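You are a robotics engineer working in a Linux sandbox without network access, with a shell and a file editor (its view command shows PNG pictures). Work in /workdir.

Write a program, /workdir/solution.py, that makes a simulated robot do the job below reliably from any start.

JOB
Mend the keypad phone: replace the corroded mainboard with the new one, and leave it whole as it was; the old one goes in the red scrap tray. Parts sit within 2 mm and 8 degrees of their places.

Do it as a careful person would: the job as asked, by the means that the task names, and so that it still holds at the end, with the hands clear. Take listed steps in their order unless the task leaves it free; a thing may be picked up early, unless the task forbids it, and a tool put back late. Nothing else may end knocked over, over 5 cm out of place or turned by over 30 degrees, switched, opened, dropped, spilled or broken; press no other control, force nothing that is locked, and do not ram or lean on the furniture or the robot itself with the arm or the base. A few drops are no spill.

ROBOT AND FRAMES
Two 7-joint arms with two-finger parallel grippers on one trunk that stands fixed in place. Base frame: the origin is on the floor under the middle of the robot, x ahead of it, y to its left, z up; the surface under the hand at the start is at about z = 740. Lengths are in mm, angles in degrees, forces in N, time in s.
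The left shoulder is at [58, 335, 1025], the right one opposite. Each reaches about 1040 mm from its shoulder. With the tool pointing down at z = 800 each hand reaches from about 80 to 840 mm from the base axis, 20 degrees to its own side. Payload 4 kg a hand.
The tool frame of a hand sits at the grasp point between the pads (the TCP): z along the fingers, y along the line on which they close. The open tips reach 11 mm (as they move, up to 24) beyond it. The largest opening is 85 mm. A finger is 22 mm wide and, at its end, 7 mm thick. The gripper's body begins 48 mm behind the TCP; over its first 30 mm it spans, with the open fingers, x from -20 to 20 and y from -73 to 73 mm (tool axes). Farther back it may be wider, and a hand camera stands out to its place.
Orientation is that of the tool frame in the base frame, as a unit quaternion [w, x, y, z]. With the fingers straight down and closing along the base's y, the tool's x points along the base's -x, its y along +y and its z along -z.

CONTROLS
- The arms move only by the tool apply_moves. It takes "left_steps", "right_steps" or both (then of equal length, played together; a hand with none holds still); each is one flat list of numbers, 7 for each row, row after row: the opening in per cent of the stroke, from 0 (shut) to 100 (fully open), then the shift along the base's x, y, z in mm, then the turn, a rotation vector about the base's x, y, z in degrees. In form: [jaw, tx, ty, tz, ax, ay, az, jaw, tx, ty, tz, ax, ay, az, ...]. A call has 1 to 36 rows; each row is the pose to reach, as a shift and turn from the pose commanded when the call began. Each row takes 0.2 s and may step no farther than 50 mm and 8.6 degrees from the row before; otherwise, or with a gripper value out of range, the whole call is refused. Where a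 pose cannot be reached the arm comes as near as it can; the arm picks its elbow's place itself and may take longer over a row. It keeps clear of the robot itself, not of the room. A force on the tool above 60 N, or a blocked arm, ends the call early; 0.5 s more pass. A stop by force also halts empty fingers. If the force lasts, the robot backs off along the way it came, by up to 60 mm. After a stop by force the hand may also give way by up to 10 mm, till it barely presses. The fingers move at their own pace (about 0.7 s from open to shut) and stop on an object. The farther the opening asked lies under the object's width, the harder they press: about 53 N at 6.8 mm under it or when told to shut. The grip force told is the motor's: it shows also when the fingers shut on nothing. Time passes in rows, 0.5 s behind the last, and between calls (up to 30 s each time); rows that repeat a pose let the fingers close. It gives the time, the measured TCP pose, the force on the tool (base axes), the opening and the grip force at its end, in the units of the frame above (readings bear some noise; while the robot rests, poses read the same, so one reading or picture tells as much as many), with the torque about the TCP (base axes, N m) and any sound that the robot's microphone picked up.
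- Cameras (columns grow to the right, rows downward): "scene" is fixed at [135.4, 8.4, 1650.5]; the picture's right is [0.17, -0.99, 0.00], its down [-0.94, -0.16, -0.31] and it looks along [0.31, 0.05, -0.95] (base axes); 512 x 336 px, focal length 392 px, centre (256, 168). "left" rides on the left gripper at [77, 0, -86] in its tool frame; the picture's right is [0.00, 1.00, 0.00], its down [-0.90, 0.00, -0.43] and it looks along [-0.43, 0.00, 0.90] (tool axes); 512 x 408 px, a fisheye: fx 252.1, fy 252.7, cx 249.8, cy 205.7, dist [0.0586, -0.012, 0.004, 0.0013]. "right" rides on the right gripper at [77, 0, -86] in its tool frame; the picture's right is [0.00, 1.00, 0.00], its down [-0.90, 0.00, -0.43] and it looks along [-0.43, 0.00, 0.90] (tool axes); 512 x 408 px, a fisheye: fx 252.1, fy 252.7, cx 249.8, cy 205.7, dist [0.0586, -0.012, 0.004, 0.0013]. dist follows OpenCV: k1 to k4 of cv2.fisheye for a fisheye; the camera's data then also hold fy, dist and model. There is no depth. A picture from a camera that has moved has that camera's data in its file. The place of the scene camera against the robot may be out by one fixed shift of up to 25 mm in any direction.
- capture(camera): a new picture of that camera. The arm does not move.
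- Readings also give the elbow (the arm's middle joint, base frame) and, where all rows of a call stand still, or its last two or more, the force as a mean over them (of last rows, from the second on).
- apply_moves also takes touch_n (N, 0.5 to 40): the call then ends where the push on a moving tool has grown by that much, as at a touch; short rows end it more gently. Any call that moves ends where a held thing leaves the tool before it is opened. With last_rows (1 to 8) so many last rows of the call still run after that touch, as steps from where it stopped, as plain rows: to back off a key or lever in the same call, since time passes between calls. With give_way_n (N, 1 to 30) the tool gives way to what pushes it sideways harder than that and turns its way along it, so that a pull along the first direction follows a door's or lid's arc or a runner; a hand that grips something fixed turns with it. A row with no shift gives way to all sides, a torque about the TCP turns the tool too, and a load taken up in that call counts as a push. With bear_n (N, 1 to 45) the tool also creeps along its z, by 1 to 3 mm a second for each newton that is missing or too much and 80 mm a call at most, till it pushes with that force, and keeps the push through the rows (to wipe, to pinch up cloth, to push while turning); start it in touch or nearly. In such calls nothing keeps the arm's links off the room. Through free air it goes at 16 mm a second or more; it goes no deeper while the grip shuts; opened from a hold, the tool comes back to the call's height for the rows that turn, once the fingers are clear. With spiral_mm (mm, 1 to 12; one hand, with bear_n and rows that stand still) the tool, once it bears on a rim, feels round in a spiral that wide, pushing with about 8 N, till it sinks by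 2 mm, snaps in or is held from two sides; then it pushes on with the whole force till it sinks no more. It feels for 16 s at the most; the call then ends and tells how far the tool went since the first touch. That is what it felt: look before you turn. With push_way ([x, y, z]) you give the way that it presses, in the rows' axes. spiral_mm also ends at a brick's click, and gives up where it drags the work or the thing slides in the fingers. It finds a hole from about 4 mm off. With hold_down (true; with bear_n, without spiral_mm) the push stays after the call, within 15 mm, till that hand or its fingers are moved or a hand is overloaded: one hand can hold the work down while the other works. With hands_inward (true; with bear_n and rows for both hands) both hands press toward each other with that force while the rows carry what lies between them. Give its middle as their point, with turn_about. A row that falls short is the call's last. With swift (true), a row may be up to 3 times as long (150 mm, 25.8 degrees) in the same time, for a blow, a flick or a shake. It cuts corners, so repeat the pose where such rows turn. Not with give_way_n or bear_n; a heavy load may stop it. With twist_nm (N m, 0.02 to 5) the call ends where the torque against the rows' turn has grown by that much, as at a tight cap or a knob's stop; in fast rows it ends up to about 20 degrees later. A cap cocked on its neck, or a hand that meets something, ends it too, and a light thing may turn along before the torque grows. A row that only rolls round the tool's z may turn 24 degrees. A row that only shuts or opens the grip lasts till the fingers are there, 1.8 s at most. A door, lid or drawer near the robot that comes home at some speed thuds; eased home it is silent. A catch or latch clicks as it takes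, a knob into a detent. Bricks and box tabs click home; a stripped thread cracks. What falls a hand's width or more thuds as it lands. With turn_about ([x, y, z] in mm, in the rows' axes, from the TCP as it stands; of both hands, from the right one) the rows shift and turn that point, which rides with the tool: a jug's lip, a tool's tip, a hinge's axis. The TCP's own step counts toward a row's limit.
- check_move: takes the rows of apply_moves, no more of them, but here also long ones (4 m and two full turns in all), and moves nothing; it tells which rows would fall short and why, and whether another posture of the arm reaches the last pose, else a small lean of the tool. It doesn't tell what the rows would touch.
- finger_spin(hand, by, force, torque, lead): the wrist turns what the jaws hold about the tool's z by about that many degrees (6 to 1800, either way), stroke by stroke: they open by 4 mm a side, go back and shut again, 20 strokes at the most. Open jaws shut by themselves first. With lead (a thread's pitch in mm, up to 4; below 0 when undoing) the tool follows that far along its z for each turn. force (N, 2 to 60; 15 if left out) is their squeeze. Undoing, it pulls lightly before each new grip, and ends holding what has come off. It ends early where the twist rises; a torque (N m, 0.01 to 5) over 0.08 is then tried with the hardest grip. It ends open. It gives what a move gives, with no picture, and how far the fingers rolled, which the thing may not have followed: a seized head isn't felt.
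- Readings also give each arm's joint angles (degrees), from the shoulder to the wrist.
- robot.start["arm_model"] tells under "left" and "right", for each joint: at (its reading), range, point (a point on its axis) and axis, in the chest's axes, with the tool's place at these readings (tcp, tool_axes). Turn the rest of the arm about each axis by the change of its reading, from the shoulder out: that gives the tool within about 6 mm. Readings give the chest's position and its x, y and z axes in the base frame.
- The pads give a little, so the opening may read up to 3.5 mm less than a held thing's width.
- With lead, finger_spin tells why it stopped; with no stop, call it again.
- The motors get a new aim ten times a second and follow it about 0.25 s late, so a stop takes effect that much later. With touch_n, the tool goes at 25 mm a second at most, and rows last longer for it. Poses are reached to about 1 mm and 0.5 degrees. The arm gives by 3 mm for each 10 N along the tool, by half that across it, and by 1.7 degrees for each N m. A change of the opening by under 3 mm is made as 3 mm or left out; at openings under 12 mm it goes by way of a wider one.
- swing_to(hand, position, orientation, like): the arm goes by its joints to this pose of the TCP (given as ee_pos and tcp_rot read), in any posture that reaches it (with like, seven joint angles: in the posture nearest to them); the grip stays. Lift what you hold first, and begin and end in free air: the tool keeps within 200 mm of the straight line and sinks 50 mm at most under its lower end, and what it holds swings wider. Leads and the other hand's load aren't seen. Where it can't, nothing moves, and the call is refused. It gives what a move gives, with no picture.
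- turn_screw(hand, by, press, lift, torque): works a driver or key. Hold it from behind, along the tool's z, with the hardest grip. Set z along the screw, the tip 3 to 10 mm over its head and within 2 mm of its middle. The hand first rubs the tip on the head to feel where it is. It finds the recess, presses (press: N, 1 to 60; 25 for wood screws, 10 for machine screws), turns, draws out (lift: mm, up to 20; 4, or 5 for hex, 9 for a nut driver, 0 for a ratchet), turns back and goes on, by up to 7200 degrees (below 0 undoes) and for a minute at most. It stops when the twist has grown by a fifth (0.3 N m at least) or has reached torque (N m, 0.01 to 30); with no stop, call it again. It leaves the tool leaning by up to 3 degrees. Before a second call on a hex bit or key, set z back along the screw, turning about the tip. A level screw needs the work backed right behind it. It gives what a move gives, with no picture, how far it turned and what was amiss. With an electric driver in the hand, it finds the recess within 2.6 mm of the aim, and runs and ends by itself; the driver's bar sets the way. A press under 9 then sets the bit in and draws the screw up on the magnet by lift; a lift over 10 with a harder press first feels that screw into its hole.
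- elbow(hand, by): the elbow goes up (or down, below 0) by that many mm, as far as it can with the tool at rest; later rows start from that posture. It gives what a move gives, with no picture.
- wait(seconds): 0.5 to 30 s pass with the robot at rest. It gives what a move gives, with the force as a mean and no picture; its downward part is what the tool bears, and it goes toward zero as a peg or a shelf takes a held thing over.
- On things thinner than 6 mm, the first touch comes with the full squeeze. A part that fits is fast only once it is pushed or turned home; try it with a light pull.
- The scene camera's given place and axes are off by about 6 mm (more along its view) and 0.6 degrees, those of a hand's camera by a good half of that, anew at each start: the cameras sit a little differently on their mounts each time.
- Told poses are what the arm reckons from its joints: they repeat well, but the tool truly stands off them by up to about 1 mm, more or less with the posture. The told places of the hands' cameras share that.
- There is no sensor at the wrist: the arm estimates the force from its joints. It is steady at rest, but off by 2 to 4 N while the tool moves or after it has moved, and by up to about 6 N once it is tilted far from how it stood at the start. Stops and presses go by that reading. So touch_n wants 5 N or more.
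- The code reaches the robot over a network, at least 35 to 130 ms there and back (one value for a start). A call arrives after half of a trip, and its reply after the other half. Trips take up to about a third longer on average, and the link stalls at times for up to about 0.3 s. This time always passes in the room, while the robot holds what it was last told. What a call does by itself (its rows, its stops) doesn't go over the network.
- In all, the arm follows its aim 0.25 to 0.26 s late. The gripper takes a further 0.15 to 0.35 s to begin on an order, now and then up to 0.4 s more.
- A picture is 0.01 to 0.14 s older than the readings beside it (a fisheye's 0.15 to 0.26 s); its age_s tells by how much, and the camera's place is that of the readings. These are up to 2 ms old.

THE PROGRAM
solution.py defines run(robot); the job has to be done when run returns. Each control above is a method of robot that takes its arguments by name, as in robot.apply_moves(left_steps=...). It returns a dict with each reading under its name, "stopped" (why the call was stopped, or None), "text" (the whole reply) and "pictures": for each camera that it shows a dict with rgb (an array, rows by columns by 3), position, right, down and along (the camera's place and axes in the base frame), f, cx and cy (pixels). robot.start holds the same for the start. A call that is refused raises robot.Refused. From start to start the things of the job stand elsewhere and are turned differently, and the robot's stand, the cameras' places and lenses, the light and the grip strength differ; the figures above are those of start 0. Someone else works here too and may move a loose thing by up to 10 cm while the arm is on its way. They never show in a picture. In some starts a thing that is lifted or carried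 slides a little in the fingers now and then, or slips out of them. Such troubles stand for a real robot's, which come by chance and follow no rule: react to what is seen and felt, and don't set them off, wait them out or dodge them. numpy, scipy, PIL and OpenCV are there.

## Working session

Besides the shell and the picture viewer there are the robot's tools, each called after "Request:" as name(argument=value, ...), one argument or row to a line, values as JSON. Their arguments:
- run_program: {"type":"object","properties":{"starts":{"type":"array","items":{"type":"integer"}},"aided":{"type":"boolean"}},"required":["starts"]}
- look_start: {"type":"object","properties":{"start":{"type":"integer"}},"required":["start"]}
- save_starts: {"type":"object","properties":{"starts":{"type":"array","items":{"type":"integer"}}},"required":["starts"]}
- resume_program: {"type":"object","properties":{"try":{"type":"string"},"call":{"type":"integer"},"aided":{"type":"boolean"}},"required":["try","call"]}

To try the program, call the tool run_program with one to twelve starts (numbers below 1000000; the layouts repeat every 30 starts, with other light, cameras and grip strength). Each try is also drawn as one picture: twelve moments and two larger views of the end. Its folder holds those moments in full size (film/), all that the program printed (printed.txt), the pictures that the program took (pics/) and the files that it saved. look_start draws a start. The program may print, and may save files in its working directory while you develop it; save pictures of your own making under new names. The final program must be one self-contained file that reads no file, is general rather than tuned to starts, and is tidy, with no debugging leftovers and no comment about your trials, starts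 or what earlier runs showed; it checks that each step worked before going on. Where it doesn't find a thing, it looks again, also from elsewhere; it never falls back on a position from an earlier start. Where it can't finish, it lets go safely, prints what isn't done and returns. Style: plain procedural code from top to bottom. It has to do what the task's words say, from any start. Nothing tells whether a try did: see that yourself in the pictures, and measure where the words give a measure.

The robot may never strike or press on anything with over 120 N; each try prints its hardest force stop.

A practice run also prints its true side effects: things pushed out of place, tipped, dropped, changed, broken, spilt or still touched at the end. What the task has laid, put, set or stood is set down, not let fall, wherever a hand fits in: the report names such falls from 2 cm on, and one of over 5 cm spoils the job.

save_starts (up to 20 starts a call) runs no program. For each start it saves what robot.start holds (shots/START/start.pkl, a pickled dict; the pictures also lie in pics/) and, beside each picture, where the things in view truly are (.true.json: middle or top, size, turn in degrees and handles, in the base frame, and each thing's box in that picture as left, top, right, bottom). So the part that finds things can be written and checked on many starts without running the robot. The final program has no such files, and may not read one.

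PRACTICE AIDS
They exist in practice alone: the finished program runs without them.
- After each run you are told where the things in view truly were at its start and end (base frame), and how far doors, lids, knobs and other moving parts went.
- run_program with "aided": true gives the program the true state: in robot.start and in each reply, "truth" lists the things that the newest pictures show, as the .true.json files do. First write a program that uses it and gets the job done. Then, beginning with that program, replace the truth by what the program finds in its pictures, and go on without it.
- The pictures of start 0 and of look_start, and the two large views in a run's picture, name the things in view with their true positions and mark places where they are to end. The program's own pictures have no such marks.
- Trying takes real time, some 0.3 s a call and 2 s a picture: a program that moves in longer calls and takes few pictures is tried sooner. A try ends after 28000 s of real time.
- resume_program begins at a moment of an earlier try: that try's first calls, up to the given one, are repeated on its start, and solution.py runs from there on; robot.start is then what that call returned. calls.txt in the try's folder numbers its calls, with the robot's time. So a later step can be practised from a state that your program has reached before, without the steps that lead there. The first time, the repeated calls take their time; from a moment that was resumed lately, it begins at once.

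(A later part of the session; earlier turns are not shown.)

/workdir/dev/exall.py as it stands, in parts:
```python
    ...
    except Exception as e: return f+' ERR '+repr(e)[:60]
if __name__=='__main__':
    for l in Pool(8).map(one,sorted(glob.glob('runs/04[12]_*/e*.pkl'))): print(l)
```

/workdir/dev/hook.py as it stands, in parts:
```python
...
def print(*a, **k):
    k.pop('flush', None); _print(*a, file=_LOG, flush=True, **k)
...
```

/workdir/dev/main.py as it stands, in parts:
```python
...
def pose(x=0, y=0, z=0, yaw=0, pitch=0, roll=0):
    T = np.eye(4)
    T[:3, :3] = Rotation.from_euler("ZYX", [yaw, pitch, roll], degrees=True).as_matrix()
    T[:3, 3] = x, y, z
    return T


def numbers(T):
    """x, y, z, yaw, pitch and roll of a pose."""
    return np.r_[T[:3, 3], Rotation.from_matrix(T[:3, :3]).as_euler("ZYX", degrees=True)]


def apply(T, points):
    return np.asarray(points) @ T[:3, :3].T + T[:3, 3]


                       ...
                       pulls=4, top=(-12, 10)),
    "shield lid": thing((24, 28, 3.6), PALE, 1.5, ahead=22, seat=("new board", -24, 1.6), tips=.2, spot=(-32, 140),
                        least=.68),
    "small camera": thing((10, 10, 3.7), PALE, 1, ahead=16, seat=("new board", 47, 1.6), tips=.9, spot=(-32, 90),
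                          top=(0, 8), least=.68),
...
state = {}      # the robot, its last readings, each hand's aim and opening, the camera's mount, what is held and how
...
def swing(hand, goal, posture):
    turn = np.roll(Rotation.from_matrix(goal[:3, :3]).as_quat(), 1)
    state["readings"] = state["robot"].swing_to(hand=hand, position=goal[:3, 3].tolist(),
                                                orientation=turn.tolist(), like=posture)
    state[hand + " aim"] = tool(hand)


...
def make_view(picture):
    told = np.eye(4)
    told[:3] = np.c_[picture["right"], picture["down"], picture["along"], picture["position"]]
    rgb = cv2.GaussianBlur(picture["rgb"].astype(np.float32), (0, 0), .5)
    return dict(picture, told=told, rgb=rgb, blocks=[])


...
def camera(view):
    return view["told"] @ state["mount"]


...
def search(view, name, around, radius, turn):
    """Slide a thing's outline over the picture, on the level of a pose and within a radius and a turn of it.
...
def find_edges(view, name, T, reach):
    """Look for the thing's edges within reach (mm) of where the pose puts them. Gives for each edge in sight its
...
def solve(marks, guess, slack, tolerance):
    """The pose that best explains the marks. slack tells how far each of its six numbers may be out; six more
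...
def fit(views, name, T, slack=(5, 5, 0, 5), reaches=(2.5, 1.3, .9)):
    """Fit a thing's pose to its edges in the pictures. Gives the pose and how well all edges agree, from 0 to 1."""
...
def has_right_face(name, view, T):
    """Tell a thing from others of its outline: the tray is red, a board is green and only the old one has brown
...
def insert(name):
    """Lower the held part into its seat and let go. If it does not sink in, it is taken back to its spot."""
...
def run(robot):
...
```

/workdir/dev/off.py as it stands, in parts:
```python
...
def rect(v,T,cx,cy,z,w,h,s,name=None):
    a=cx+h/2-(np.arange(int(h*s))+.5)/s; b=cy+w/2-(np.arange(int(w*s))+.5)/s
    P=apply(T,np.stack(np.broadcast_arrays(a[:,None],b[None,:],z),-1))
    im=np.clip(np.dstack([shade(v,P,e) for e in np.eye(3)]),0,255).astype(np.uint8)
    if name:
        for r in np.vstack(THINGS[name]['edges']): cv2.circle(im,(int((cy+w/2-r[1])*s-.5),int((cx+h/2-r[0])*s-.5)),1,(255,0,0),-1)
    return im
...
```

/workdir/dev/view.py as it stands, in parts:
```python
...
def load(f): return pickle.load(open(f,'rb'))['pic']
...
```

```bash
cd /workdir; cat > dev/chk.py <<'EOF'
import sys,json; sys.path.insert(0,'dev'); sys.path.insert(0,'/tmp')
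from off import *
def pv(f):
    j=json.load(open(f[:-4]+'.json')); j['rgb']=cv2.imread(f)[...,::-1]; return make_view(j)
SEAT={'new board':(0,7.4),'small camera':(47,9),'shield lid':(-24,9),'ringer':(27,15),'battery':(-26,15)}
def one(run):
    F=sorted(glob.glob(run+'/pics/*left.png')); state['mount']=np.eye(4)
    V=search(pv(F[0]),'phone',pose(430,0,758),330,20)[0][1]
    k=[i for i,f in enumerate(F) if json.load(open(f[:-4]+'.json'))['position'][2]<1000][0]
    vs=[pv(f) for f in F[k:k+5]]; marks=[]
    for v in vs:
        T=search(v,'phone',V,45,10)[0][1]; T,q=fit([v],'phone',T,(5,5,10,3),(4,2,1))
        if q>.5: marks+=find_edges(v,'phone',T,1.5)
    T[2,3]=757.7; T=solve(marks,T,(10,10,0,3,0,0,5,5,8,1,1,1),5)
    V,q=fit(vs,'vice',T,(5,5,0,2,0,0,3,3,3,.5,.5,.5)); out={}; ims={}
    for f in F[::-1][:45]:
        v=pv(f); c=apply(inv(V),camera(v)[:3,3])
        if abs(c[1])>12 or not 45<c[0]<58 or c[2]>145: continue
        W,q=fit([v],'vice',search(v,'vice',V,12,6)[0][1])
        if q<.5: continue
        for n,(x,z) in SEAT.items():
            if n in out: continue
            S=W@pose(x,0,z); s,T=search(v,n,S,5,10)[0]; T,q=fit([v],n,T)
            if s>.75 and q>.55 and has_right_face(n,v,T): out[n]=numbers(inv(S)@T)[[0,1,3]]; ims[n]=np.rot90(rect(v,W,0,0,z+3,70,140,2.4),-1)
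    print(run[9:],' | '.join('%s %s'%(n,out[n].round(1) if n in out else None) for n in SEAT))
    z=np.zeros((168,336,3),np.uint8)
    im=np.vstack([ims.get('shield lid',z),ims.get('battery',z)]).copy(); cv2.putText(im,run[14:],(3,14),0,.5,(255,255,0),1); return im
if __name__=='__main__':
    I=[one(r) for r in sorted(glob.glob('runs/%s_*'%sys.argv[1]))]
    I+=[I[0]*0]*(-len(I)%5)
    cv2.imwrite('/tmp/chk.png',np.vstack([np.hstack(I[i:i+5]) for i in range(0,len(I),5)])[...,::-1])
EOF
python dev/chk.py 059
```

```text
start10023 new board [ 0.4  0.1 -0. ] | small camera [0.1 0.1 0. ] | shield lid [ 0.3  0.6 -0.6] | ringer [-0.1  0.2  0.7] | battery [ 0.3  0.1 -0.3]
start10145 new board [0.2 0.3 0.1] | small camera [-0.6  0.4 -0. ] | shield lid [ 0.1 -0.2 -0.4] | ringer [-0.1 -0.3  0.5] | battery [ 0.2 -0.3 -0.1]
start10236 new board [ 0.1 -0.2  0.1] | small camera [-0.4  0.1  1.4] | shield lid [ 0.4  0.6 -0.1] | ringer [-0.1  0.   0.9] | battery [ 0.2  0.3 -0.1]
start10358 new board [ 0.2  0.3 -0. ] | small camera [0.  0.7 1.5] | shield lid [ 0.3 -0.6  0.7] | ringer [ 0.4 -0.1  0.3] | battery [ 0.3 -0.1 -0. ]
start10449 new board [ 0.1  0.3 -0. ] | small camera [-0.4  0.1 -0.9] | shield lid [ 0.5  1.2 -0.1] | ringer [ 0.2  0.2 -0.5] | battery [ 0.4  0.1 -0.6]
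start10570 new board [ 0.1 -0.4  0. ] | small camera [-0.4 -0.4  0.1] | shield lid [0.4 0.3 0.3] | ringer [ 0.2  0.1 -1. ] | battery [ 0.6 -0.1  0.1]
start10661 new board [-0.   0.3  0. ] | small camera [-0.1  0.3  0.1] | shield lid [-0.1  1.  -0.5] | ringer [-0.1  0.1 -0.4] | battery [0.  0.2 0. ]
start10782 new board [-0.2  0.1 -0.2] | small camera [-0.5 -0.1 -0.5] | shield lid [-0.1  1.2 -0. ] | ringer [ 0.1 -0.  -0.4] | battery [0.3 0.2 0.1]
start10874 new board [-0.3 -0.3 -0. ] | small camera [-0.7 -0.6 -0.6] | shield lid [0.2 0.4 0.6] | ringer [-0.2 -0.2  0.4] | battery [-0.1  0.2 -0.2]
start10965 new board [-0.1  0.2 -0. ] | small camera [-0.3  0.5 -0.5] | shield lid [ 0.1  0.9 -0.4] | ringer [0.2 0.3 0. ] | battery [ 0.   0.2 -0.2]
```

View /tmp/chk.png

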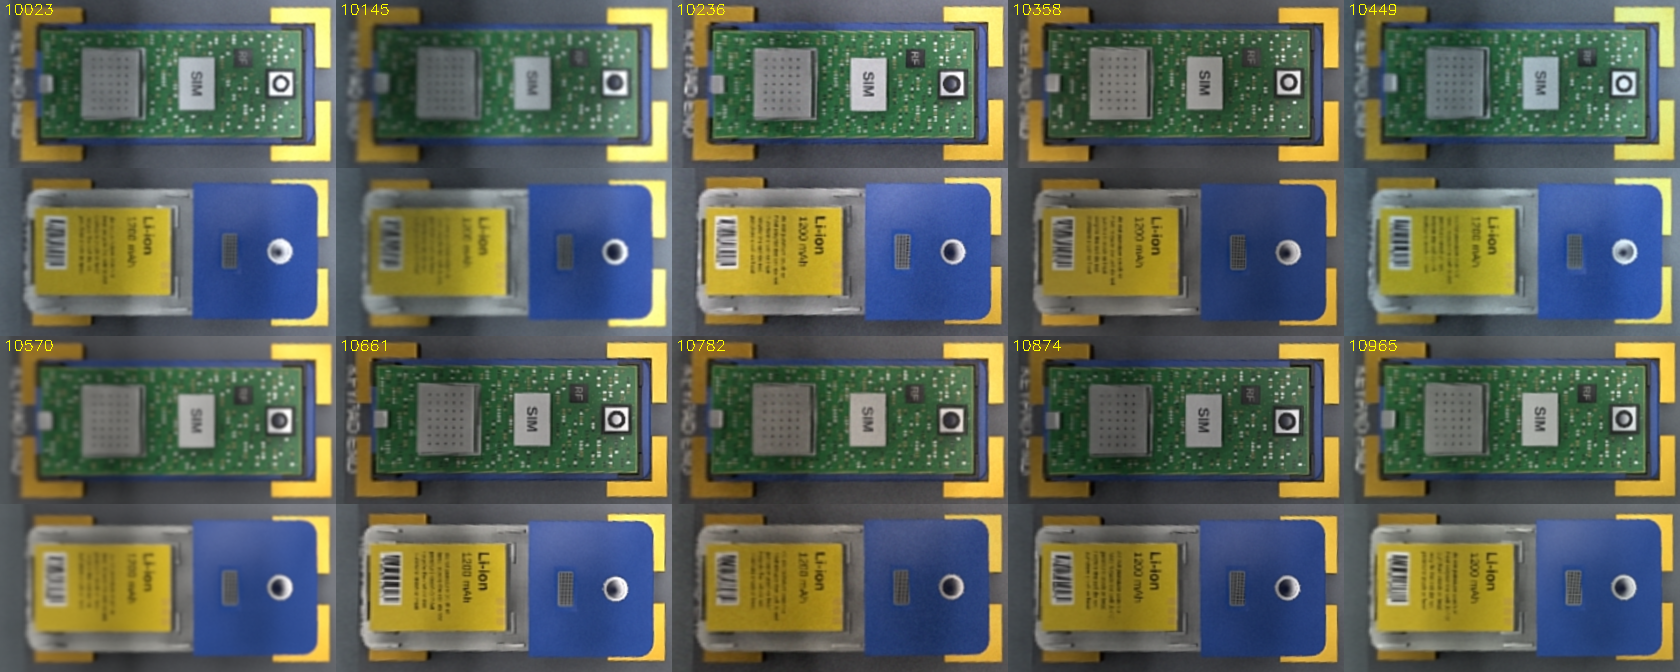

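Request:
run_program(
  starts=[20027,20148,20270,20361,20482,20573,20694,20786,20877,20999],
)

```text
start 20027: the program ran to its end; ended at 796 s after 531 calls; force stops 0; side effects: none; picture: runs/060_start20027/film.png
truly, at the start (base frame, mm): new mainboard middle [435.0, 0.0, 756.0], turned -90.0 degrees; front shell middle [380.0, 115.0, 763.0], turned -90.0 degrees; mid frame middle [380.0, 115.0, 769.0], turned -90.0 degrees; battery cover middle [355.0, 115.0, 777.0], turned -90.0 degrees; camera cover middle [417.0, 115.0, 777.0], turned -90.0 degrees; red scrap tray top [335.0, -120.0, 750.0], turned -90.0 degrees; scrap tray middle [335.0, -120.0, 755.0], turned -90.0 degrees; phone vice middle [380.0, 115.0, 754.0], turned -90.0 degrees; grey work board middle [380.0, 115.0, 747.0], turned -90.0 degrees; keypad phone leaflet middle [673.0, 85.0, 873.0], turned -86.0 degrees
truly, at the end (base frame, mm): front shell middle [381.0, 119.0, 763.0], turned -89.0 degrees; mid frame middle [381.0, 119.0, 769.0], turned -89.0 degrees; battery cover middle [356.0, 118.0, 777.0], turned -89.0 degrees; camera cover middle [418.0, 119.0, 777.0], turned -89.0 degrees; corroded mainboard middle [335.0, -119.0, 752.0], turned -90.0 degrees; red scrap tray top [336.0, -119.0, 750.0], turned -90.0 degrees; phone vice middle [381.0, 119.0, 754.0], turned -89.0 degrees; grey work board middle [380.0, 116.0, 747.0], turned -90.0 degrees; scrap tray middle [336.0, -119.0, 755.0], turned -90.0 degrees; keypad phone leaflet middle [673.0, 85.0, 873.0], turned -86.0 degrees
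The new board: it slipped out of the fingers.
Searching for the new board.
The new board: it lay askew and is taken anew.
The phone has its new board and is whole again; the old board lies in the scrap tray.

start 20148: the program ran to its end; ended at 809 s after 528 calls; force stops 0; side effects: none; picture: runs/060_start20148/film.png
truly, at the start (base frame, mm): new mainboard middle [435.0, 0.0, 756.0], turned -90.0 degrees; front shell middle [380.0, 115.0, 763.0], turned -90.0 degrees; mid frame middle [380.0, 115.0, 769.0], turned -90.0 degrees; battery cover middle [355.0, 115.0, 777.0], turned -90.0 degrees; camera cover middle [417.0, 115.0, 777.0], turned -90.0 degrees; red scrap tray top [335.0, -120.0, 750.0], turned -90.0 degrees; scrap tray middle [335.0, -120.0, 755.0], turned -90.0 degrees; keypad phone leaflet middle [656.0, 127.0, 873.0], turned -92.0 degrees; phone vice middle [380.0, 115.0, 754.0], turned -90.0 degrees; grey work board middle [380.0, 115.0, 747.0], turned -90.0 degrees
truly, at the end (base frame, mm): front shell middle [382.0, 119.0, 763.0], turned -89.0 degrees; mid frame middle [382.0, 119.0, 769.0], turned -89.0 degrees; battery cover middle [357.0, 118.0, 777.0], turned -88.0 degrees; camera cover middle [419.0, 119.0, 777.0], turned -89.0 degrees; corroded mainboard middle [335.0, -119.0, 752.0], turned -90.0 degrees; red scrap tray top [336.0, -119.0, 750.0], turned -90.0 degrees; phone vice middle [382.0, 119.0, 754.0], turned -89.0 degrees; grey work board middle [381.0, 116.0, 747.0], turned -90.0 degrees; scrap tray middle [336.0, -119.0, 755.0], turned -90.0 degrees; keypad phone leaflet middle [656.0, 127.0, 873.0], turned -92.0 degrees
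The battery: it did not go into its seat.
The phone has its new board and is whole again; the old board lies in the scrap tray.

start 20270: the program ran to its end; ended at 751 s after 496 calls; force stops 0; side effects: none; picture: runs/060_start20270/film.png
truly, at the start (base frame, mm): new mainboard middle [485.0, -50.0, 756.0], turned -90.0 degrees; front shell middle [430.0, 65.0, 763.0], turned -90.0 degrees; mid frame middle [430.0, 65.0, 769.0], turned -90.0 degrees; battery cover middle [405.0, 65.0, 777.0], turned -90.0 degrees; camera cover middle [467.0, 65.0, 777.0], turned -90.0 degrees; red scrap tray top [385.0, -170.0, 750.0], turned -90.0 degrees; scrap tray middle [385.0, -170.0, 755.0], turned -90.0 degrees; phone vice middle [430.0, 65.0, 754.0], turned -90.0 degrees; grey work board middle [430.0, 65.0, 747.0], turned -90.0 degrees; keypad phone leaflet middle [747.0, 13.0, 873.0], turned -97.0 degrees
truly, at the end (base frame, mm): front shell middle [433.0, 69.0, 763.0], turned -89.0 degrees; mid frame middle [433.0, 69.0, 769.0], turned -89.0 degrees; battery cover middle [407.0, 68.0, 777.0], turned -89.0 degrees; camera cover middle [470.0, 69.0, 777.0], turned -89.0 degrees; corroded mainboard middle [386.0, -168.0, 752.0], turned -90.0 degrees; red scrap tray top [386.0, -169.0, 750.0], turned -90.0 degrees; phone vice middle [433.0, 69.0, 754.0], turned -89.0 degrees; grey work board middle [431.0, 66.0, 747.0], turned -90.0 degrees; scrap tray middle [386.0, -169.0, 755.0], turned -90.0 degrees; keypad phone leaflet middle [747.0, 13.0, 873.0], turned -97.0 degrees
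The phone has its new board and is whole again; the old board lies in the scrap tray.

start 20361: the program ran to its end; ended at 828 s after 548 calls; force stops 0; side effects: none; picture: runs/060_start20361/film.png
truly, at the start (base frame, mm): new mainboard middle [435.0, -50.0, 756.0], turned -90.0 degrees; front shell middle [380.0, 65.0, 763.0], turned -90.0 degrees; mid frame middle [380.0, 65.0, 769.0], turned -90.0 degrees; battery cover middle [355.0, 65.0, 777.0], turned -90.0 degrees; camera cover middle [417.0, 65.0, 777.0], turned -90.0 degrees; red scrap tray top [335.0, -170.0, 750.0], turned -90.0 degrees; scrap tray middle [335.0, -170.0, 755.0], turned -90.0 degrees; keypad phone leaflet middle [695.0, 26.0, 873.0], turned -78.0 degrees; phone vice middle [380.0, 65.0, 754.0], turned -90.0 degrees; grey work board middle [380.0, 65.0, 747.0], turned -90.0 degrees
truly, at the end (base frame, mm): front shell middle [382.0, 69.0, 763.0], turned -89.0 degrees; mid frame middle [382.0, 69.0, 769.0], turned -89.0 degrees; battery cover middle [357.0, 68.0, 777.0], turned -89.0 degrees; camera cover middle [419.0, 70.0, 777.0], turned -89.0 degrees; corroded mainboard middle [336.0, -169.0, 752.0], turned -90.0 degrees; red scrap tray top [336.0, -169.0, 750.0], turned -90.0 degrees; phone vice middle [382.0, 69.0, 754.0], turned -89.0 degrees; grey work board middle [381.0, 66.0, 747.0], turned -90.0 degrees; scrap tray middle [336.0, -169.0, 755.0], turned -90.0 degrees; keypad phone leaflet middle [695.0, 26.0, 873.0], turned -78.0 degrees
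Searching for the mid frame.
The shield lid: it slipped out of the fingers.
Searching for the shield lid.
Searching for the shield lid.
The shield lid: it lay askew and is taken anew.
Searching for the mid frame.
The mid frame: it lay askew and is taken anew.
The phone has its new board and is whole again; the old board lies in the scrap tray.

start 20482: the program ran to its end; ended at 773 s after 498 calls; force stops 0; side effects: none; picture: runs/060_start20482/film.png
truly, at the start (base frame, mm): new mainboard middle [535.0, 50.0, 756.0], turned -90.0 degrees; front shell middle [480.0, 165.0, 763.0], turned -90.0 degrees; mid frame middle [480.0, 165.0, 769.0], turned -90.0 degrees; battery cover middle [455.0, 165.0, 777.0], turned -90.0 degrees; camera cover middle [517.0, 165.0, 777.0], turned -90.0 degrees; red scrap tray top [435.0, -70.0, 750.0], turned -90.0 degrees; scrap tray middle [435.0, -70.0, 755.0], turned -90.0 degrees; phone vice middle [480.0, 165.0, 754.0], turned -90.0 degrees; grey work board middle [480.0, 165.0, 747.0], turned -90.0 degrees; keypad phone leaflet middle [782.0, 265.0, 873.0], turned -88.0 degrees
truly, at the end (base frame, mm): front shell middle [483.0, 169.0, 763.0], turned -88.0 degrees; mid frame middle [483.0, 169.0, 769.0], turned -89.0 degrees; battery cover middle [458.0, 169.0, 777.0], turned -88.0 degrees; camera cover middle [520.0, 170.0, 777.0], turned -88.0 degrees; corroded mainboard middle [436.0, -69.0, 752.0], turned -90.0 degrees; red scrap tray top [436.0, -69.0, 750.0], turned -90.0 degrees; phone vice middle [483.0, 169.0, 754.0], turned -88.0 degrees; grey work board middle [481.0, 167.0, 747.0], turned -90.0 degrees; scrap tray middle [436.0, -69.0, 755.0], turned -90.0 degrees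; keypad phone leaflet middle [782.0, 265.0, 873.0], turned -88.0 degrees
The phone has its new board and is whole again; the old board lies in the scrap tray.

start 20573: the program ran to its end; ended at 910 s after 579 calls; force stops 0; side effects: none; picture: runs/060_start20573/film.png
truly, at the start (base frame, mm): new mainboard middle [435.0, 0.0, 756.0], turned -90.0 degrees; front shell middle [380.0, 115.0, 763.0], turned -90.0 degrees; mid frame middle [380.0, 115.0, 769.0], turned -90.0 degrees; battery cover middle [355.0, 115.0, 777.0], turned -90.0 degrees; camera cover middle [417.0, 115.0, 777.0], turned -90.0 degrees; red scrap tray top [335.0, -120.0, 750.0], turned -90.0 degrees; scrap tray middle [335.0, -120.0, 755.0], turned -90.0 degrees; keypad phone leaflet middle [690.0, 83.0, 873.0], turned -94.0 degrees; phone vice middle [380.0, 115.0, 754.0], turned -90.0 degrees; grey work board middle [380.0, 115.0, 747.0], turned -90.0 degrees
truly, at the end (base frame, mm): front shell middle [382.0, 120.0, 763.0], turned -89.0 degrees; mid frame middle [382.0, 120.0, 769.0], turned -89.0 degrees; battery cover middle [356.0, 119.0, 777.0], turned -89.0 degrees; camera cover middle [419.0, 120.0, 777.0], turned -88.0 degrees; corroded mainboard middle [336.0, -118.0, 752.0], turned -90.0 degrees; red scrap tray top [336.0, -118.0, 750.0], turned -90.0 degrees; phone vice middle [382.0, 120.0, 754.0], turned -89.0 degrees; grey work board middle [381.0, 117.0, 747.0], turned -90.0 degrees; scrap tray middle [336.0, -118.0, 755.0], turned -90.0 degrees; keypad phone leaflet middle [690.0, 83.0, 873.0], turned -94.0 degrees
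The battery: it slipped out of the fingers.
Searching for the battery.
The battery: the fingers did not get down to it.
Searching for the battery.
The battery: it slipped out of the fingers.
Searching for the battery.
The battery: it slipped out of the fingers.
Searching for the battery.
The battery: it lay askew and is taken anew.
The phone has its new board and is whole again; the old board lies in the scrap tray.

start 20694: the program ran to its end; ended at 764 s after 506 calls; force stops 0; side effects: none; picture: runs/060_start20694/film.png
truly, at the start (base frame, mm): new mainboard middle [435.0, -50.0, 756.0], turned -90.0 degrees; front shell middle [380.0, 65.0, 763.0], turned -90.0 degrees; mid frame middle [380.0, 65.0, 769.0], turned -90.0 degrees; battery cover middle [355.0, 65.0, 777.0], turned -90.0 degrees; camera cover middle [417.0, 65.0, 777.0], turned -90.0 degrees; red scrap tray top [335.0, -170.0, 750.0], turned -90.0 degrees; scrap tray middle [335.0, -170.0, 755.0], turned -90.0 degrees; keypad phone leaflet middle [673.0, -16.0, 873.0], turned -91.0 degrees; phone vice middle [380.0, 65.0, 754.0], turned -90.0 degrees; grey work board middle [380.0, 65.0, 747.0], turned -90.0 degrees
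truly, at the end (base frame, mm): front shell middle [382.0, 69.0, 763.0], turned -89.0 degrees; mid frame middle [382.0, 69.0, 769.0], turned -89.0 degrees; battery cover middle [356.0, 69.0, 777.0], turned -89.0 degrees; camera cover middle [419.0, 70.0, 777.0], turned -89.0 degrees; corroded mainboard middle [335.0, -168.0, 752.0], turned -90.0 degrees; red scrap tray top [336.0, -168.0, 750.0], turned -90.0 degrees; phone vice middle [382.0, 69.0, 754.0], turned -89.0 degrees; grey work board middle [381.0, 67.0, 747.0], turned -90.0 degrees; scrap tray middle [336.0, -168.0, 755.0], turned -90.0 degrees; keypad phone leaflet middle [673.0, -16.0, 873.0], turned -91.0 degrees
The phone has its new board and is whole again; the old board lies in the scrap tray.

start 20786: the program ran to its end; ended at 880 s after 577 calls; force stops 0; side effects: none; picture: runs/060_start20786/film.png
truly, at the start (base frame, mm): new mainboard middle [535.0, 50.0, 756.0], turned -90.0 degrees; front shell middle [480.0, 165.0, 763.0], turned -90.0 degrees; mid frame middle [480.0, 165.0, 769.0], turned -90.0 degrees; battery cover middle [455.0, 165.0, 777.0], turned -90.0 degrees; camera cover middle [517.0, 165.0, 777.0], turned -90.0 degrees; red scrap tray top [435.0, -70.0, 750.0], turned -90.0 degrees; scrap tray middle [435.0, -70.0, 755.0], turned -90.0 degrees; phone vice middle [480.0, 165.0, 754.0], turned -90.0 degrees; grey work board middle [480.0, 165.0, 747.0], turned -90.0 degrees; keypad phone leaflet middle [765.0, 240.0, 873.0], turned -86.0 degrees
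truly, at the end (base frame, mm): front shell middle [483.0, 170.0, 763.0], turned -88.0 degrees; mid frame middle [483.0, 170.0, 769.0], turned -88.0 degrees; battery cover middle [458.0, 170.0, 777.0], turned -89.0 degrees; camera cover middle [520.0, 171.0, 777.0], turned -89.0 degrees; corroded mainboard middle [436.0, -68.0, 752.0], turned -90.0 degrees; red scrap tray top [436.0, -68.0, 750.0], turned -90.0 degrees; phone vice middle [483.0, 170.0, 754.0], turned -88.0 degrees; grey work board middle [481.0, 167.0, 747.0], turned -90.0 degrees; scrap tray middle [436.0, -68.0, 755.0], turned -90.0 degrees; keypad phone leaflet middle [765.0, 240.0, 873.0], turned -86.0 degrees
The shield lid: the fingers did not get hold of it.
Searching for the shield lid.
The shield lid: it lay askew and is taken anew.
The battery: it slipped out of the fingers.
Searching for the battery.
The battery: the fingers did not get hold of it.
Searching for the battery.
The battery: it lay askew and is taken anew.
The phone has its new board and is whole again; the old board lies in the scrap tray.

start 20877: the program ran to its end; ended at 825 s after 515 calls; force stops 0; side effects: none; picture: runs/060_start20877/film.png
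truly, at the start (base frame, mm): new mainboard middle [435.0, 0.0, 756.0], turned -90.0 degrees; front shell middle [380.0, 115.0, 763.0], turned -90.0 degrees; mid frame middle [380.0, 115.0, 769.0], turned -90.0 degrees; battery cover middle [355.0, 115.0, 777.0], turned -90.0 degrees; camera cover middle [417.0, 115.0, 777.0], turned -90.0 degrees; red scrap tray top [335.0, -120.0, 750.0], turned -90.0 degrees; keypad phone leaflet middle [678.0, 241.0, 873.0], turned -97.0 degrees; scrap tray middle [335.0, -120.0, 755.0], turned -90.0 degrees; phone vice middle [380.0, 115.0, 754.0], turned -90.0 degrees; grey work board middle [380.0, 115.0, 747.0], turned -90.0 degrees
truly, at the end (base frame, mm): front shell middle [382.0, 120.0, 763.0], turned -89.0 degrees; mid frame middle [382.0, 120.0, 769.0], turned -89.0 degrees; battery cover middle [356.0, 119.0, 777.0], turned -88.0 degrees; camera cover middle [419.0, 121.0, 777.0], turned -88.0 degrees; corroded mainboard middle [336.0, -118.0, 752.0], turned -90.0 degrees; red scrap tray top [336.0, -119.0, 750.0], turned -90.0 degrees; phone vice middle [382.0, 120.0, 754.0], turned -89.0 degrees; grey work board middle [381.0, 117.0, 747.0], turned -90.0 degrees; scrap tray middle [336.0, -119.0, 755.0], turned -90.0 degrees; keypad phone leaflet middle [678.0, 241.0, 873.0], turned -97.0 degrees
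The mid frame: it slipped out of the fingers.
Searching for the mid frame.
Searching for the mid frame.
The mid frame: it lay askew and is taken anew.
The phone has its new board and is whole again; the old board lies in the scrap tray.

start 20999: the program ran to its end; ended at 766 s after 501 calls; force stops 0; side effects: none; picture: runs/060_start20999/film.png
truly, at the start (base frame, mm): new mainboard middle [535.0, 50.0, 756.0], turned -90.0 degrees; front shell middle [480.0, 165.0, 763.0], turned -90.0 degrees; mid frame middle [480.0, 165.0, 769.0], turned -90.0 degrees; battery cover middle [455.0, 165.0, 777.0], turned -90.0 degrees; camera cover middle [517.0, 165.0, 777.0], turned -90.0 degrees; red scrap tray top [435.0, -70.0, 750.0], turned -90.0 degrees; scrap tray middle [435.0, -70.0, 755.0], turned -90.0 degrees; phone vice middle [480.0, 165.0, 754.0], turned -90.0 degrees; grey work board middle [480.0, 165.0, 747.0], turned -90.0 degrees; keypad phone leaflet middle [789.0, 263.0, 873.0], turned -87.0 degrees
truly, at the end (base frame, mm): front shell middle [484.0, 169.0, 763.0], turned -88.0 degrees; mid frame middle [484.0, 169.0, 769.0], turned -88.0 degrees; battery cover middle [458.0, 169.0, 777.0], turned -88.0 degrees; camera cover middle [521.0, 170.0, 777.0], turned -88.0 degrees; corroded mainboard middle [436.0, -69.0, 752.0], turned -90.0 degrees; red scrap tray top [437.0, -69.0, 750.0], turned -90.0 degrees; phone vice middle [484.0, 169.0, 754.0], turned -88.0 degrees; grey work board middle [481.0, 167.0, 747.0], turned -90.0 degrees; scrap tray middle [437.0, -69.0, 755.0], turned -90.0 degrees; keypad phone leaflet middle [789.0, 263.0, 873.0], turned -87.0 degrees
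The phone has its new board and is whole again; the old board lies in the scrap tray.
```

```bash
cd /workdir; python dev/chk.py 060; cmp solution.py runs/060_start20999/solution.py && cmp solution.py runs/059_start10023/solution.py && echo "same file"; grep -nE "open\(|pickle|truth|DBG|import " solution.py; grep -c "slipped" runs/059_*/printed.txt runs/060_*/printed.txt | grep -v ":0"
```

```text
start20027 new board [0.2 0.3 0. ] | small camera [-0.3  0.3  0.3] | shield lid [-0.1 -0.5 -0.1] | ringer [-0.2  0.1 -0.2] | battery [-0.2  0.3  0.1]
start20148 new board [ 0.1 -0.3 -0. ] | small camera [-0.3 -0.   1. ] | shield lid [ 0.4  0.7 -0.8] | ringer [0.6 0.3 0.2] | battery [ 0.8  0.2 -0.1]
start20270 new board [-0.1 -0.  -0.1] | small camera [-0.6 -0.2  0.4] | shield lid [-0.2  0.7  0.5] | ringer [ 0.  -0.1 -0.7] | battery [ 0.1  0.2 -0.3]
start20361 new board [-0.1 -0.2  0. ] | small camera [-0.6 -0.4  0.5] | shield lid None | ringer None | battery None
start20482 new board [ 0.3 -0.3  0. ] | small camera [ 0.1 -0.5 -0.5] | shield lid [ 0.3  0.5 -0.2] | ringer [0.1 0.  0. ] | battery [-0.1  0.1 -0. ]
start20573 new board [0.5 0.1 0. ] | small camera [0.6 0.6 0.7] | shield lid [ 0.6  1.  -0.2] | ringer [ 0.3  0.4 -0.6] | battery [0.2 0.1 0.2]
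start20694 new board [ 0. -0. -0.] | small camera [-0.6  0.3 -0.3] | shield lid [-0.   0.8  0.1] | ringer [ 0.   0.1 -0.4] | battery [ 0.1  0.2 -0.1]
start20786 new board [ 0.6  0.3 -0.1] | small camera [ 0.2  0.6 -0.4] | shield lid [ 0.5 -0.6  0.1] | ringer [0.1 0.2 0.3] | battery [ 0.2  0.2 -0.1]
start20877 new board [-0.1  0.1 -0. ] | small camera [-0.4  0.4  0.8] | shield lid [-0.2  0.9 -0.6] | ringer [ 0.1  0.2 -0.5] | battery [0.1 0.1 0.4]
start20999 new board [ 0.4  0.1 -0.2] | small camera [-0.   0.1 -0.4] | shield lid [ 0.7 -0.5 -0.2] | ringer [-0.1 -0.1  0.2] | battery [ 0.5 -0.4  0.2]
same file
7:from contextlib import suppress
9:import cv2
10:import numpy as np
11:from numpy.linalg import inv, norm
12:from scipy.optimize import least_squares
13:from scipy.spatial.transform import Rotation
runs/059_start10145/printed.txt:1
runs/059_start10874/printed.txt:1
runs/060_start20027/printed.txt:1
runs/060_start20361/printed.txt:1
runs/060_start20573/printed.txt:3
runs/060_start20786/printed.txt:1
runs/060_start20877/printed.txt:1
```

View /tmp/chk.png

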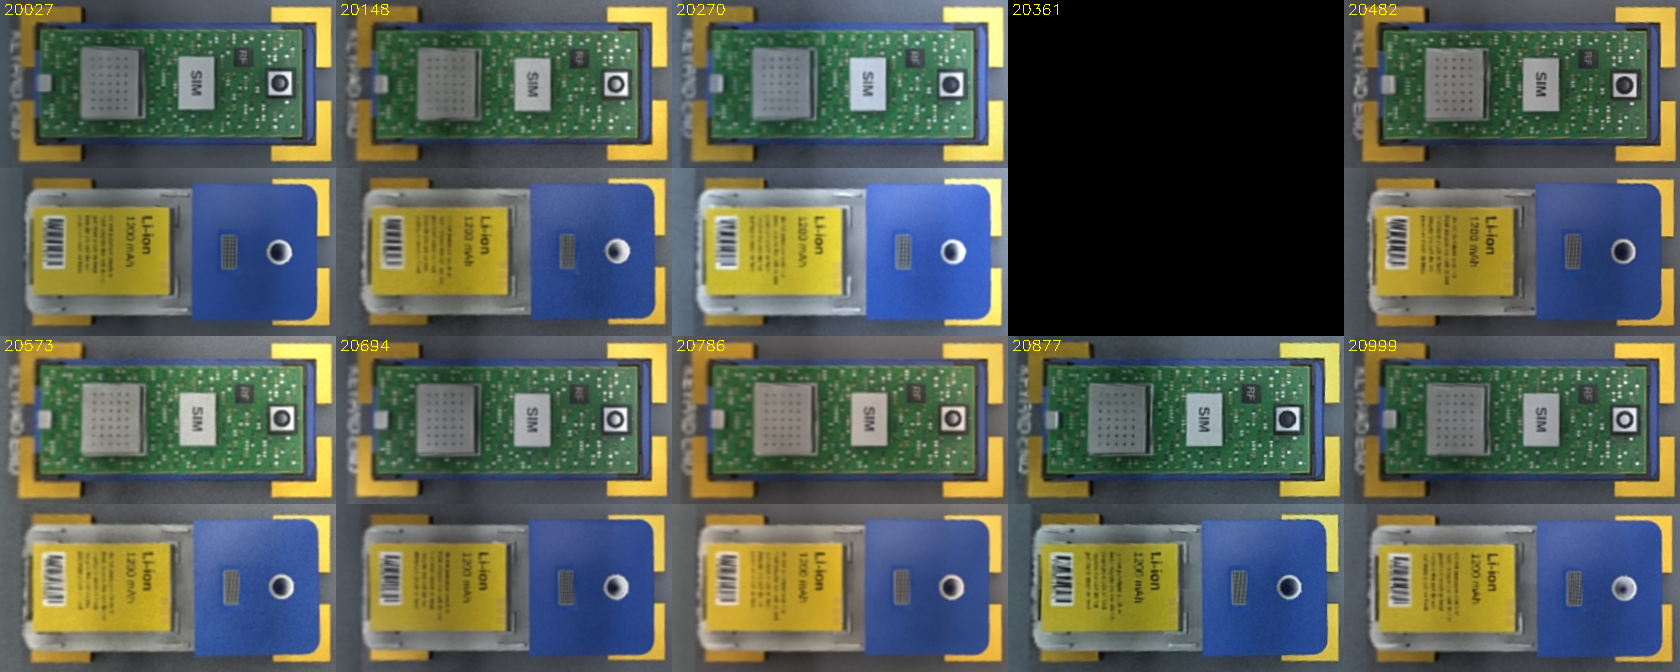

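View /workdir/runs/060_start20573/film.png

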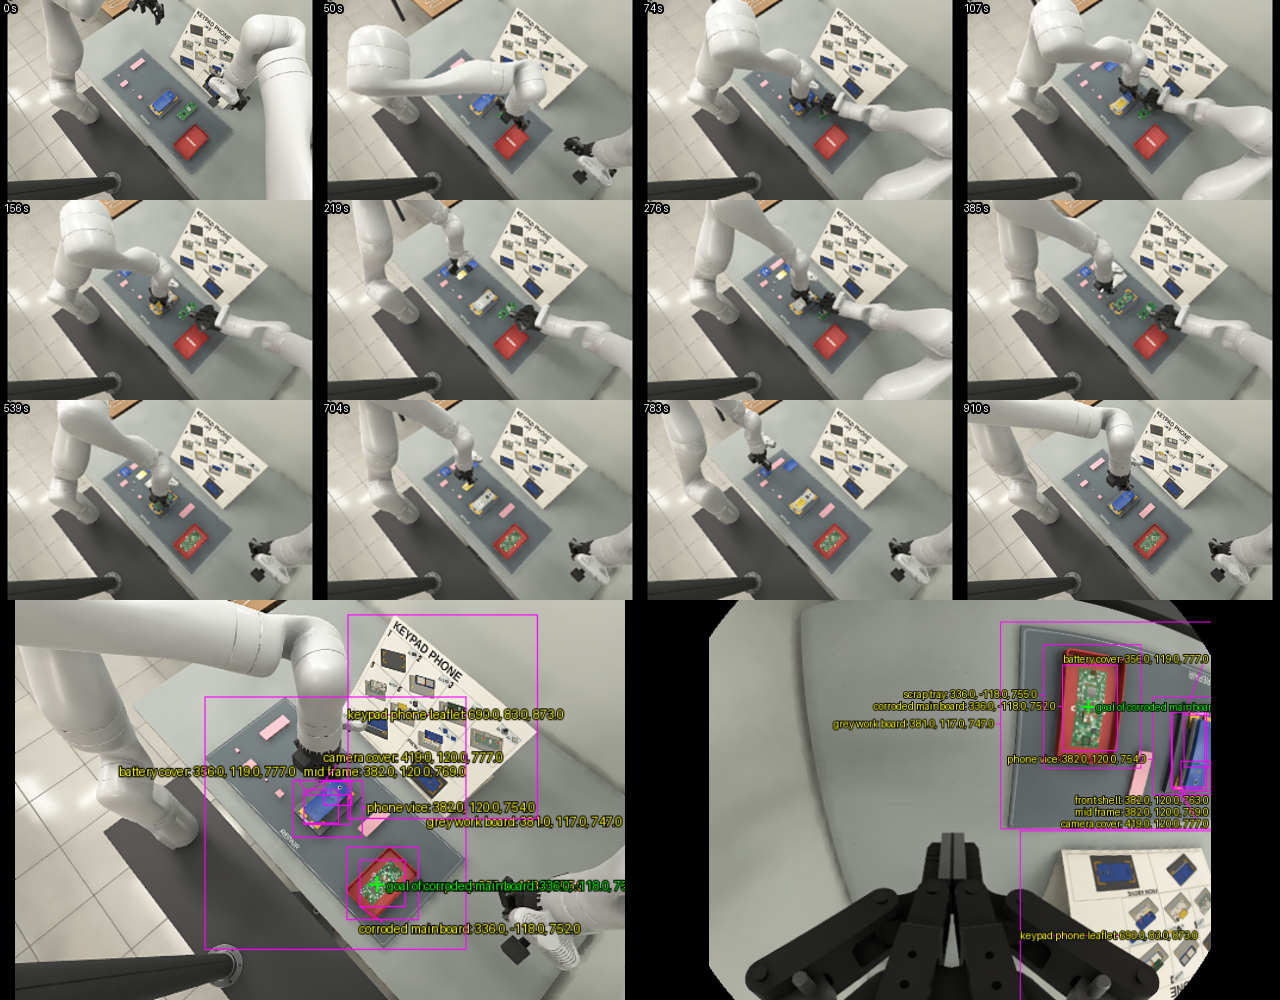

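```bash
cd /workdir; cmp solution.py dev/main.py && echo same; cat dev/chk.py; ls runs/060_start20361 runs/060_start20361/pics | head -150; cat runs/060_start20361/printed.txt
```

```text
same
import sys,json; sys.path.insert(0,'dev'); sys.path.insert(0,'/tmp')
from off import *
def pv(f):
    j=json.load(open(f[:-4]+'.json')); j['rgb']=cv2.imread(f)[...,::-1]; return make_view(j)
SEAT={'new board':(0,7.4),'small camera':(47,9),'shield lid':(-24,9),'ringer':(27,15),'battery':(-26,15)}
def one(run):
    F=sorted(glob.glob(run+'/pics/*left.png')); state['mount']=np.eye(4)
    V=search(pv(F[0]),'phone',pose(430,0,758),330,20)[0][1]
    k=[i for i,f in enumerate(F) if json.load(open(f[:-4]+'.json'))['position'][2]<1000][0]
    vs=[pv(f) for f in F[k:k+5]]; marks=[]
    for v in vs:
        T=search(v,'phone',V,45,10)[0][1]; T,q=fit([v],'phone',T,(5,5,10,3),(4,2,1))
        if q>.5: marks+=find_edges(v,'phone',T,1.5)
    T[2,3]=757.7; T=solve(marks,T,(10,10,0,3,0,0,5,5,8,1,1,1),5)
    V,q=fit(vs,'vice',T,(5,5,0,2,0,0,3,3,3,.5,.5,.5)); out={}; ims={}
    for f in F[::-1][:45]:
        v=pv(f); c=apply(inv(V),camera(v)[:3,3])
        if abs(c[1])>12 or not 45<c[0]<58 or c[2]>145: continue
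        W,q=fit([v],'vice',search(v,'vice',V,12,6)[0][1])
        if q<.5: continue
        for n,(x,z) in SEAT.items():
            if n in out: continue
            S=W@pose(x,0,z); s,T=search(v,n,S,5,10)[0]; T,q=fit([v],n,T)
            if s>.75 and q>.55 and has_right_face(n,v,T): out[n]=numbers(inv(S)@T)[[0,1,3]]; ims[n]=np.rot90(rect(v,W,0,0,z+3,70,140,2.4),-1)
    print(run[9:],' | '.join('%s %s'%(n,out[n].round(1) if n in out else None) for n in SEAT))
    z=np.zeros((168,336,3),np.uint8)
    im=np.vstack([ims.get('shield lid',z),ims.get('battery',z)]).copy(); cv2.putText(im,run[14:],(3,14),0,.5,(255,255,0),1); return im
if __name__=='__main__':
    I=[one(r) for r in sorted(glob.glob('runs/%s_*'%sys.argv[1]))]
    I+=[I[0]*0]*(-len(I)%5)
    cv2.imwrite('/tmp/chk.png',np.vstack([np.hstack(I[i:i+5]) for i in range(0,len(I),5)])[...,::-1])
runs/060_start20361:
calls.txt
film
film.png
pics
printed.txt
solution.py

runs/060_start20361/pics:
000_left.json
000_left.png
000_right.json
000_right.png
000_scene.json
000_scene.png
001_left.json
001_left.png
007_left.json
007_left.png
010_left.json
010_left.png
012_left.json
012_left.png
015_left.json
015_left.png
017_left.json
017_left.png
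025_left.json
025_left.png
027_left.json
027_left.png
030_left.json
030_left.png
032_left.json
032_left.png
034_left.json
034_left.png
037_left.json
037_left.png
039_left.json
039_left.png
069_left.json
069_left.png
072_left.json
072_left.png
074_left.json
074_left.png
076_left.json
076_left.png
107_left.json
107_left.png
109_left.json
109_left.png
112_left.json
112_left.png
114_left.json
114_left.png
133_left.json
133_left.png
135_left.json
135_left.png
137_left.json
137_left.png
140_left.json
140_left.png
158_left.json
158_left.png
160_left.json
160_left.png
162_left.json
162_left.png
164_left.json
164_left.png
214_left.json
214_left.png
216_left.json
216_left.png
218_left.json
218_left.png
220_left.json
220_left.png
222_left.json
222_left.png
225_left.json
225_left.png
227_left.json
227_left.png
241_left.json
241_left.png
243_left.json
243_left.png
245_left.json
245_left.png
247_left.json
247_left.png
249_left.json
249_left.png
251_left.json
251_left.png
266_left.json
266_left.png
268_left.json
268_left.png
270_left.json
270_left.png
272_left.json
272_left.png
285_left.json
285_left.png
293_left.json
293_left.png
295_left.json
295_left.png
297_left.json
297_left.png
309_left.json
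309_left.png
323_left.json
323_left.png
325_left.json
325_left.png
331_left.json
331_left.png
340_left.json
340_left.png
342_left.json
342_left.png
353_left.json
353_left.png
355_left.json
355_left.png
361_left.json
361_left.png
363_left.json
363_left.png
365_left.json
365_left.png
382_left.json
382_left.png
393_left.json
393_left.png
395_left.json
395_left.png
409_left.json
409_left.png
411_left.json
411_left.png
417_left.json
417_left.png
419_left.json
Searching for the mid frame.
The shield lid: it slipped out of the fingers.
Searching for the shield lid.
Searching for the shield lid.
The shield lid: it lay askew and is taken anew.
Searching for the mid frame.
The mid frame: it lay askew and is taken anew.
The phone has its new board and is whole again; the old board lies in the scrap tray.
```

```bash
cd /workdir; cat > /tmp/sheet.py <<'E'
import glob,json,cv2,numpy as np
F=sorted(glob.glob('runs/060_start20361/pics/*left.png'))
print(len(F))
F=F[-64:]
for f in F:
    print(f[-12:], np.round(json.load(open(f[:-4]+'.json'))['position'],0), end='; ')
I=[]
for f in F:
    im=cv2.resize(cv2.imread(f),(256,204),interpolation=cv2.INTER_AREA); cv2.putText(im,f[-12:-9],(3,14),0,.5,(0,255,255),1); I.append(im)
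cv2.imwrite('/tmp/sheet.png',np.vstack([np.hstack(I[i:i+8]) for i in range(0,64,8)]))
E
python /tmp/sheet.py
```

```text
90
158_left.png [414. 262. 892.]; 160_left.png [430.  66. 897.]; 162_left.png [421.  66. 908.]; 164_left.png [459.  68. 900.]; 214_left.png [483. 190. 895.]; 216_left.png [482. 189. 965.]; 218_left.png [484. 164. 892.]; 220_left.png [484. 213. 892.]; 222_left.png [431.  66. 896.]; 225_left.png [380.  68. 906.]; 227_left.png [434.  71. 904.]; 241_left.png [370. 205. 955.]; 243_left.png [367. 179. 892.]; 245_left.png [376. 228. 892.]; 247_left.png [432.  68. 896.]; 249_left.png [445.  70. 906.]; 251_left.png [506.  70. 906.]; 266_left.png [364. 156. 892.]; 268_left.png [431.  69. 896.]; 270_left.png [421.  70. 902.]; 272_left.png [470.  70. 905.]; 285_left.png [ 384. -171.  900.]; 293_left.png [ 376. -169.  892.]; 295_left.png [ 385. -169.  898.]; 297_left.png [475. -51. 892.]; 309_left.png [431.  69. 899.]; 323_left.png [431.  69. 896.]; 325_left.png [421.  69. 902.]; 331_left.png [364. 154. 892.]; 340_left.png [431.  70. 898.]; 342_left.png [422.  69. 902.]; 353_left.png [431.  68. 896.]; 355_left.png [444.  68. 906.]; 361_left.png [371. 204. 954.]; 363_left.png [368. 179. 893.]; 365_left.png [375. 229. 893.]; 382_left.png [371. 204. 893.]; 393_left.png [431.  68. 897.]; 395_left.png [421.  68. 902.]; 409_left.png [431.  68. 896.]; 411_left.png [379.  68. 906.]; 417_left.png [483. 190. 961.]; 419_left.png [483. 165. 892.]; 421_left.png [483. 215. 892.]; 437_left.png [483. 190. 892.]; 449_left.png [432.  69. 897.]; 461_left.png [432.  68. 896.]; 463_left.png [421.  68. 908.]; 479_left.png [414. 262. 892.]; 491_left.png [430.  68. 899.]; 501_left.png [432.  68. 896.]; 503_left.png [474.  69. 914.]; 509_left.png [454. 270. 893.]; 518_left.png [432.  68.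 898.]; 528_left.png [432.  69. 896.]; 530_left.png [406.  69. 914.]; 536_left.png [365. 349. 892.]; 547_left.png [431.  69. 896.]; 557_left.png [431.  69. 896.]; 559_left.png [426.  69. 916.]; 571_left.png [507. 278. 892.]; 582_left.png [431.  68. 896.]; 593_left.png [432.  68. 896.]; 595_left.png [377.  68. 916.]; 
```

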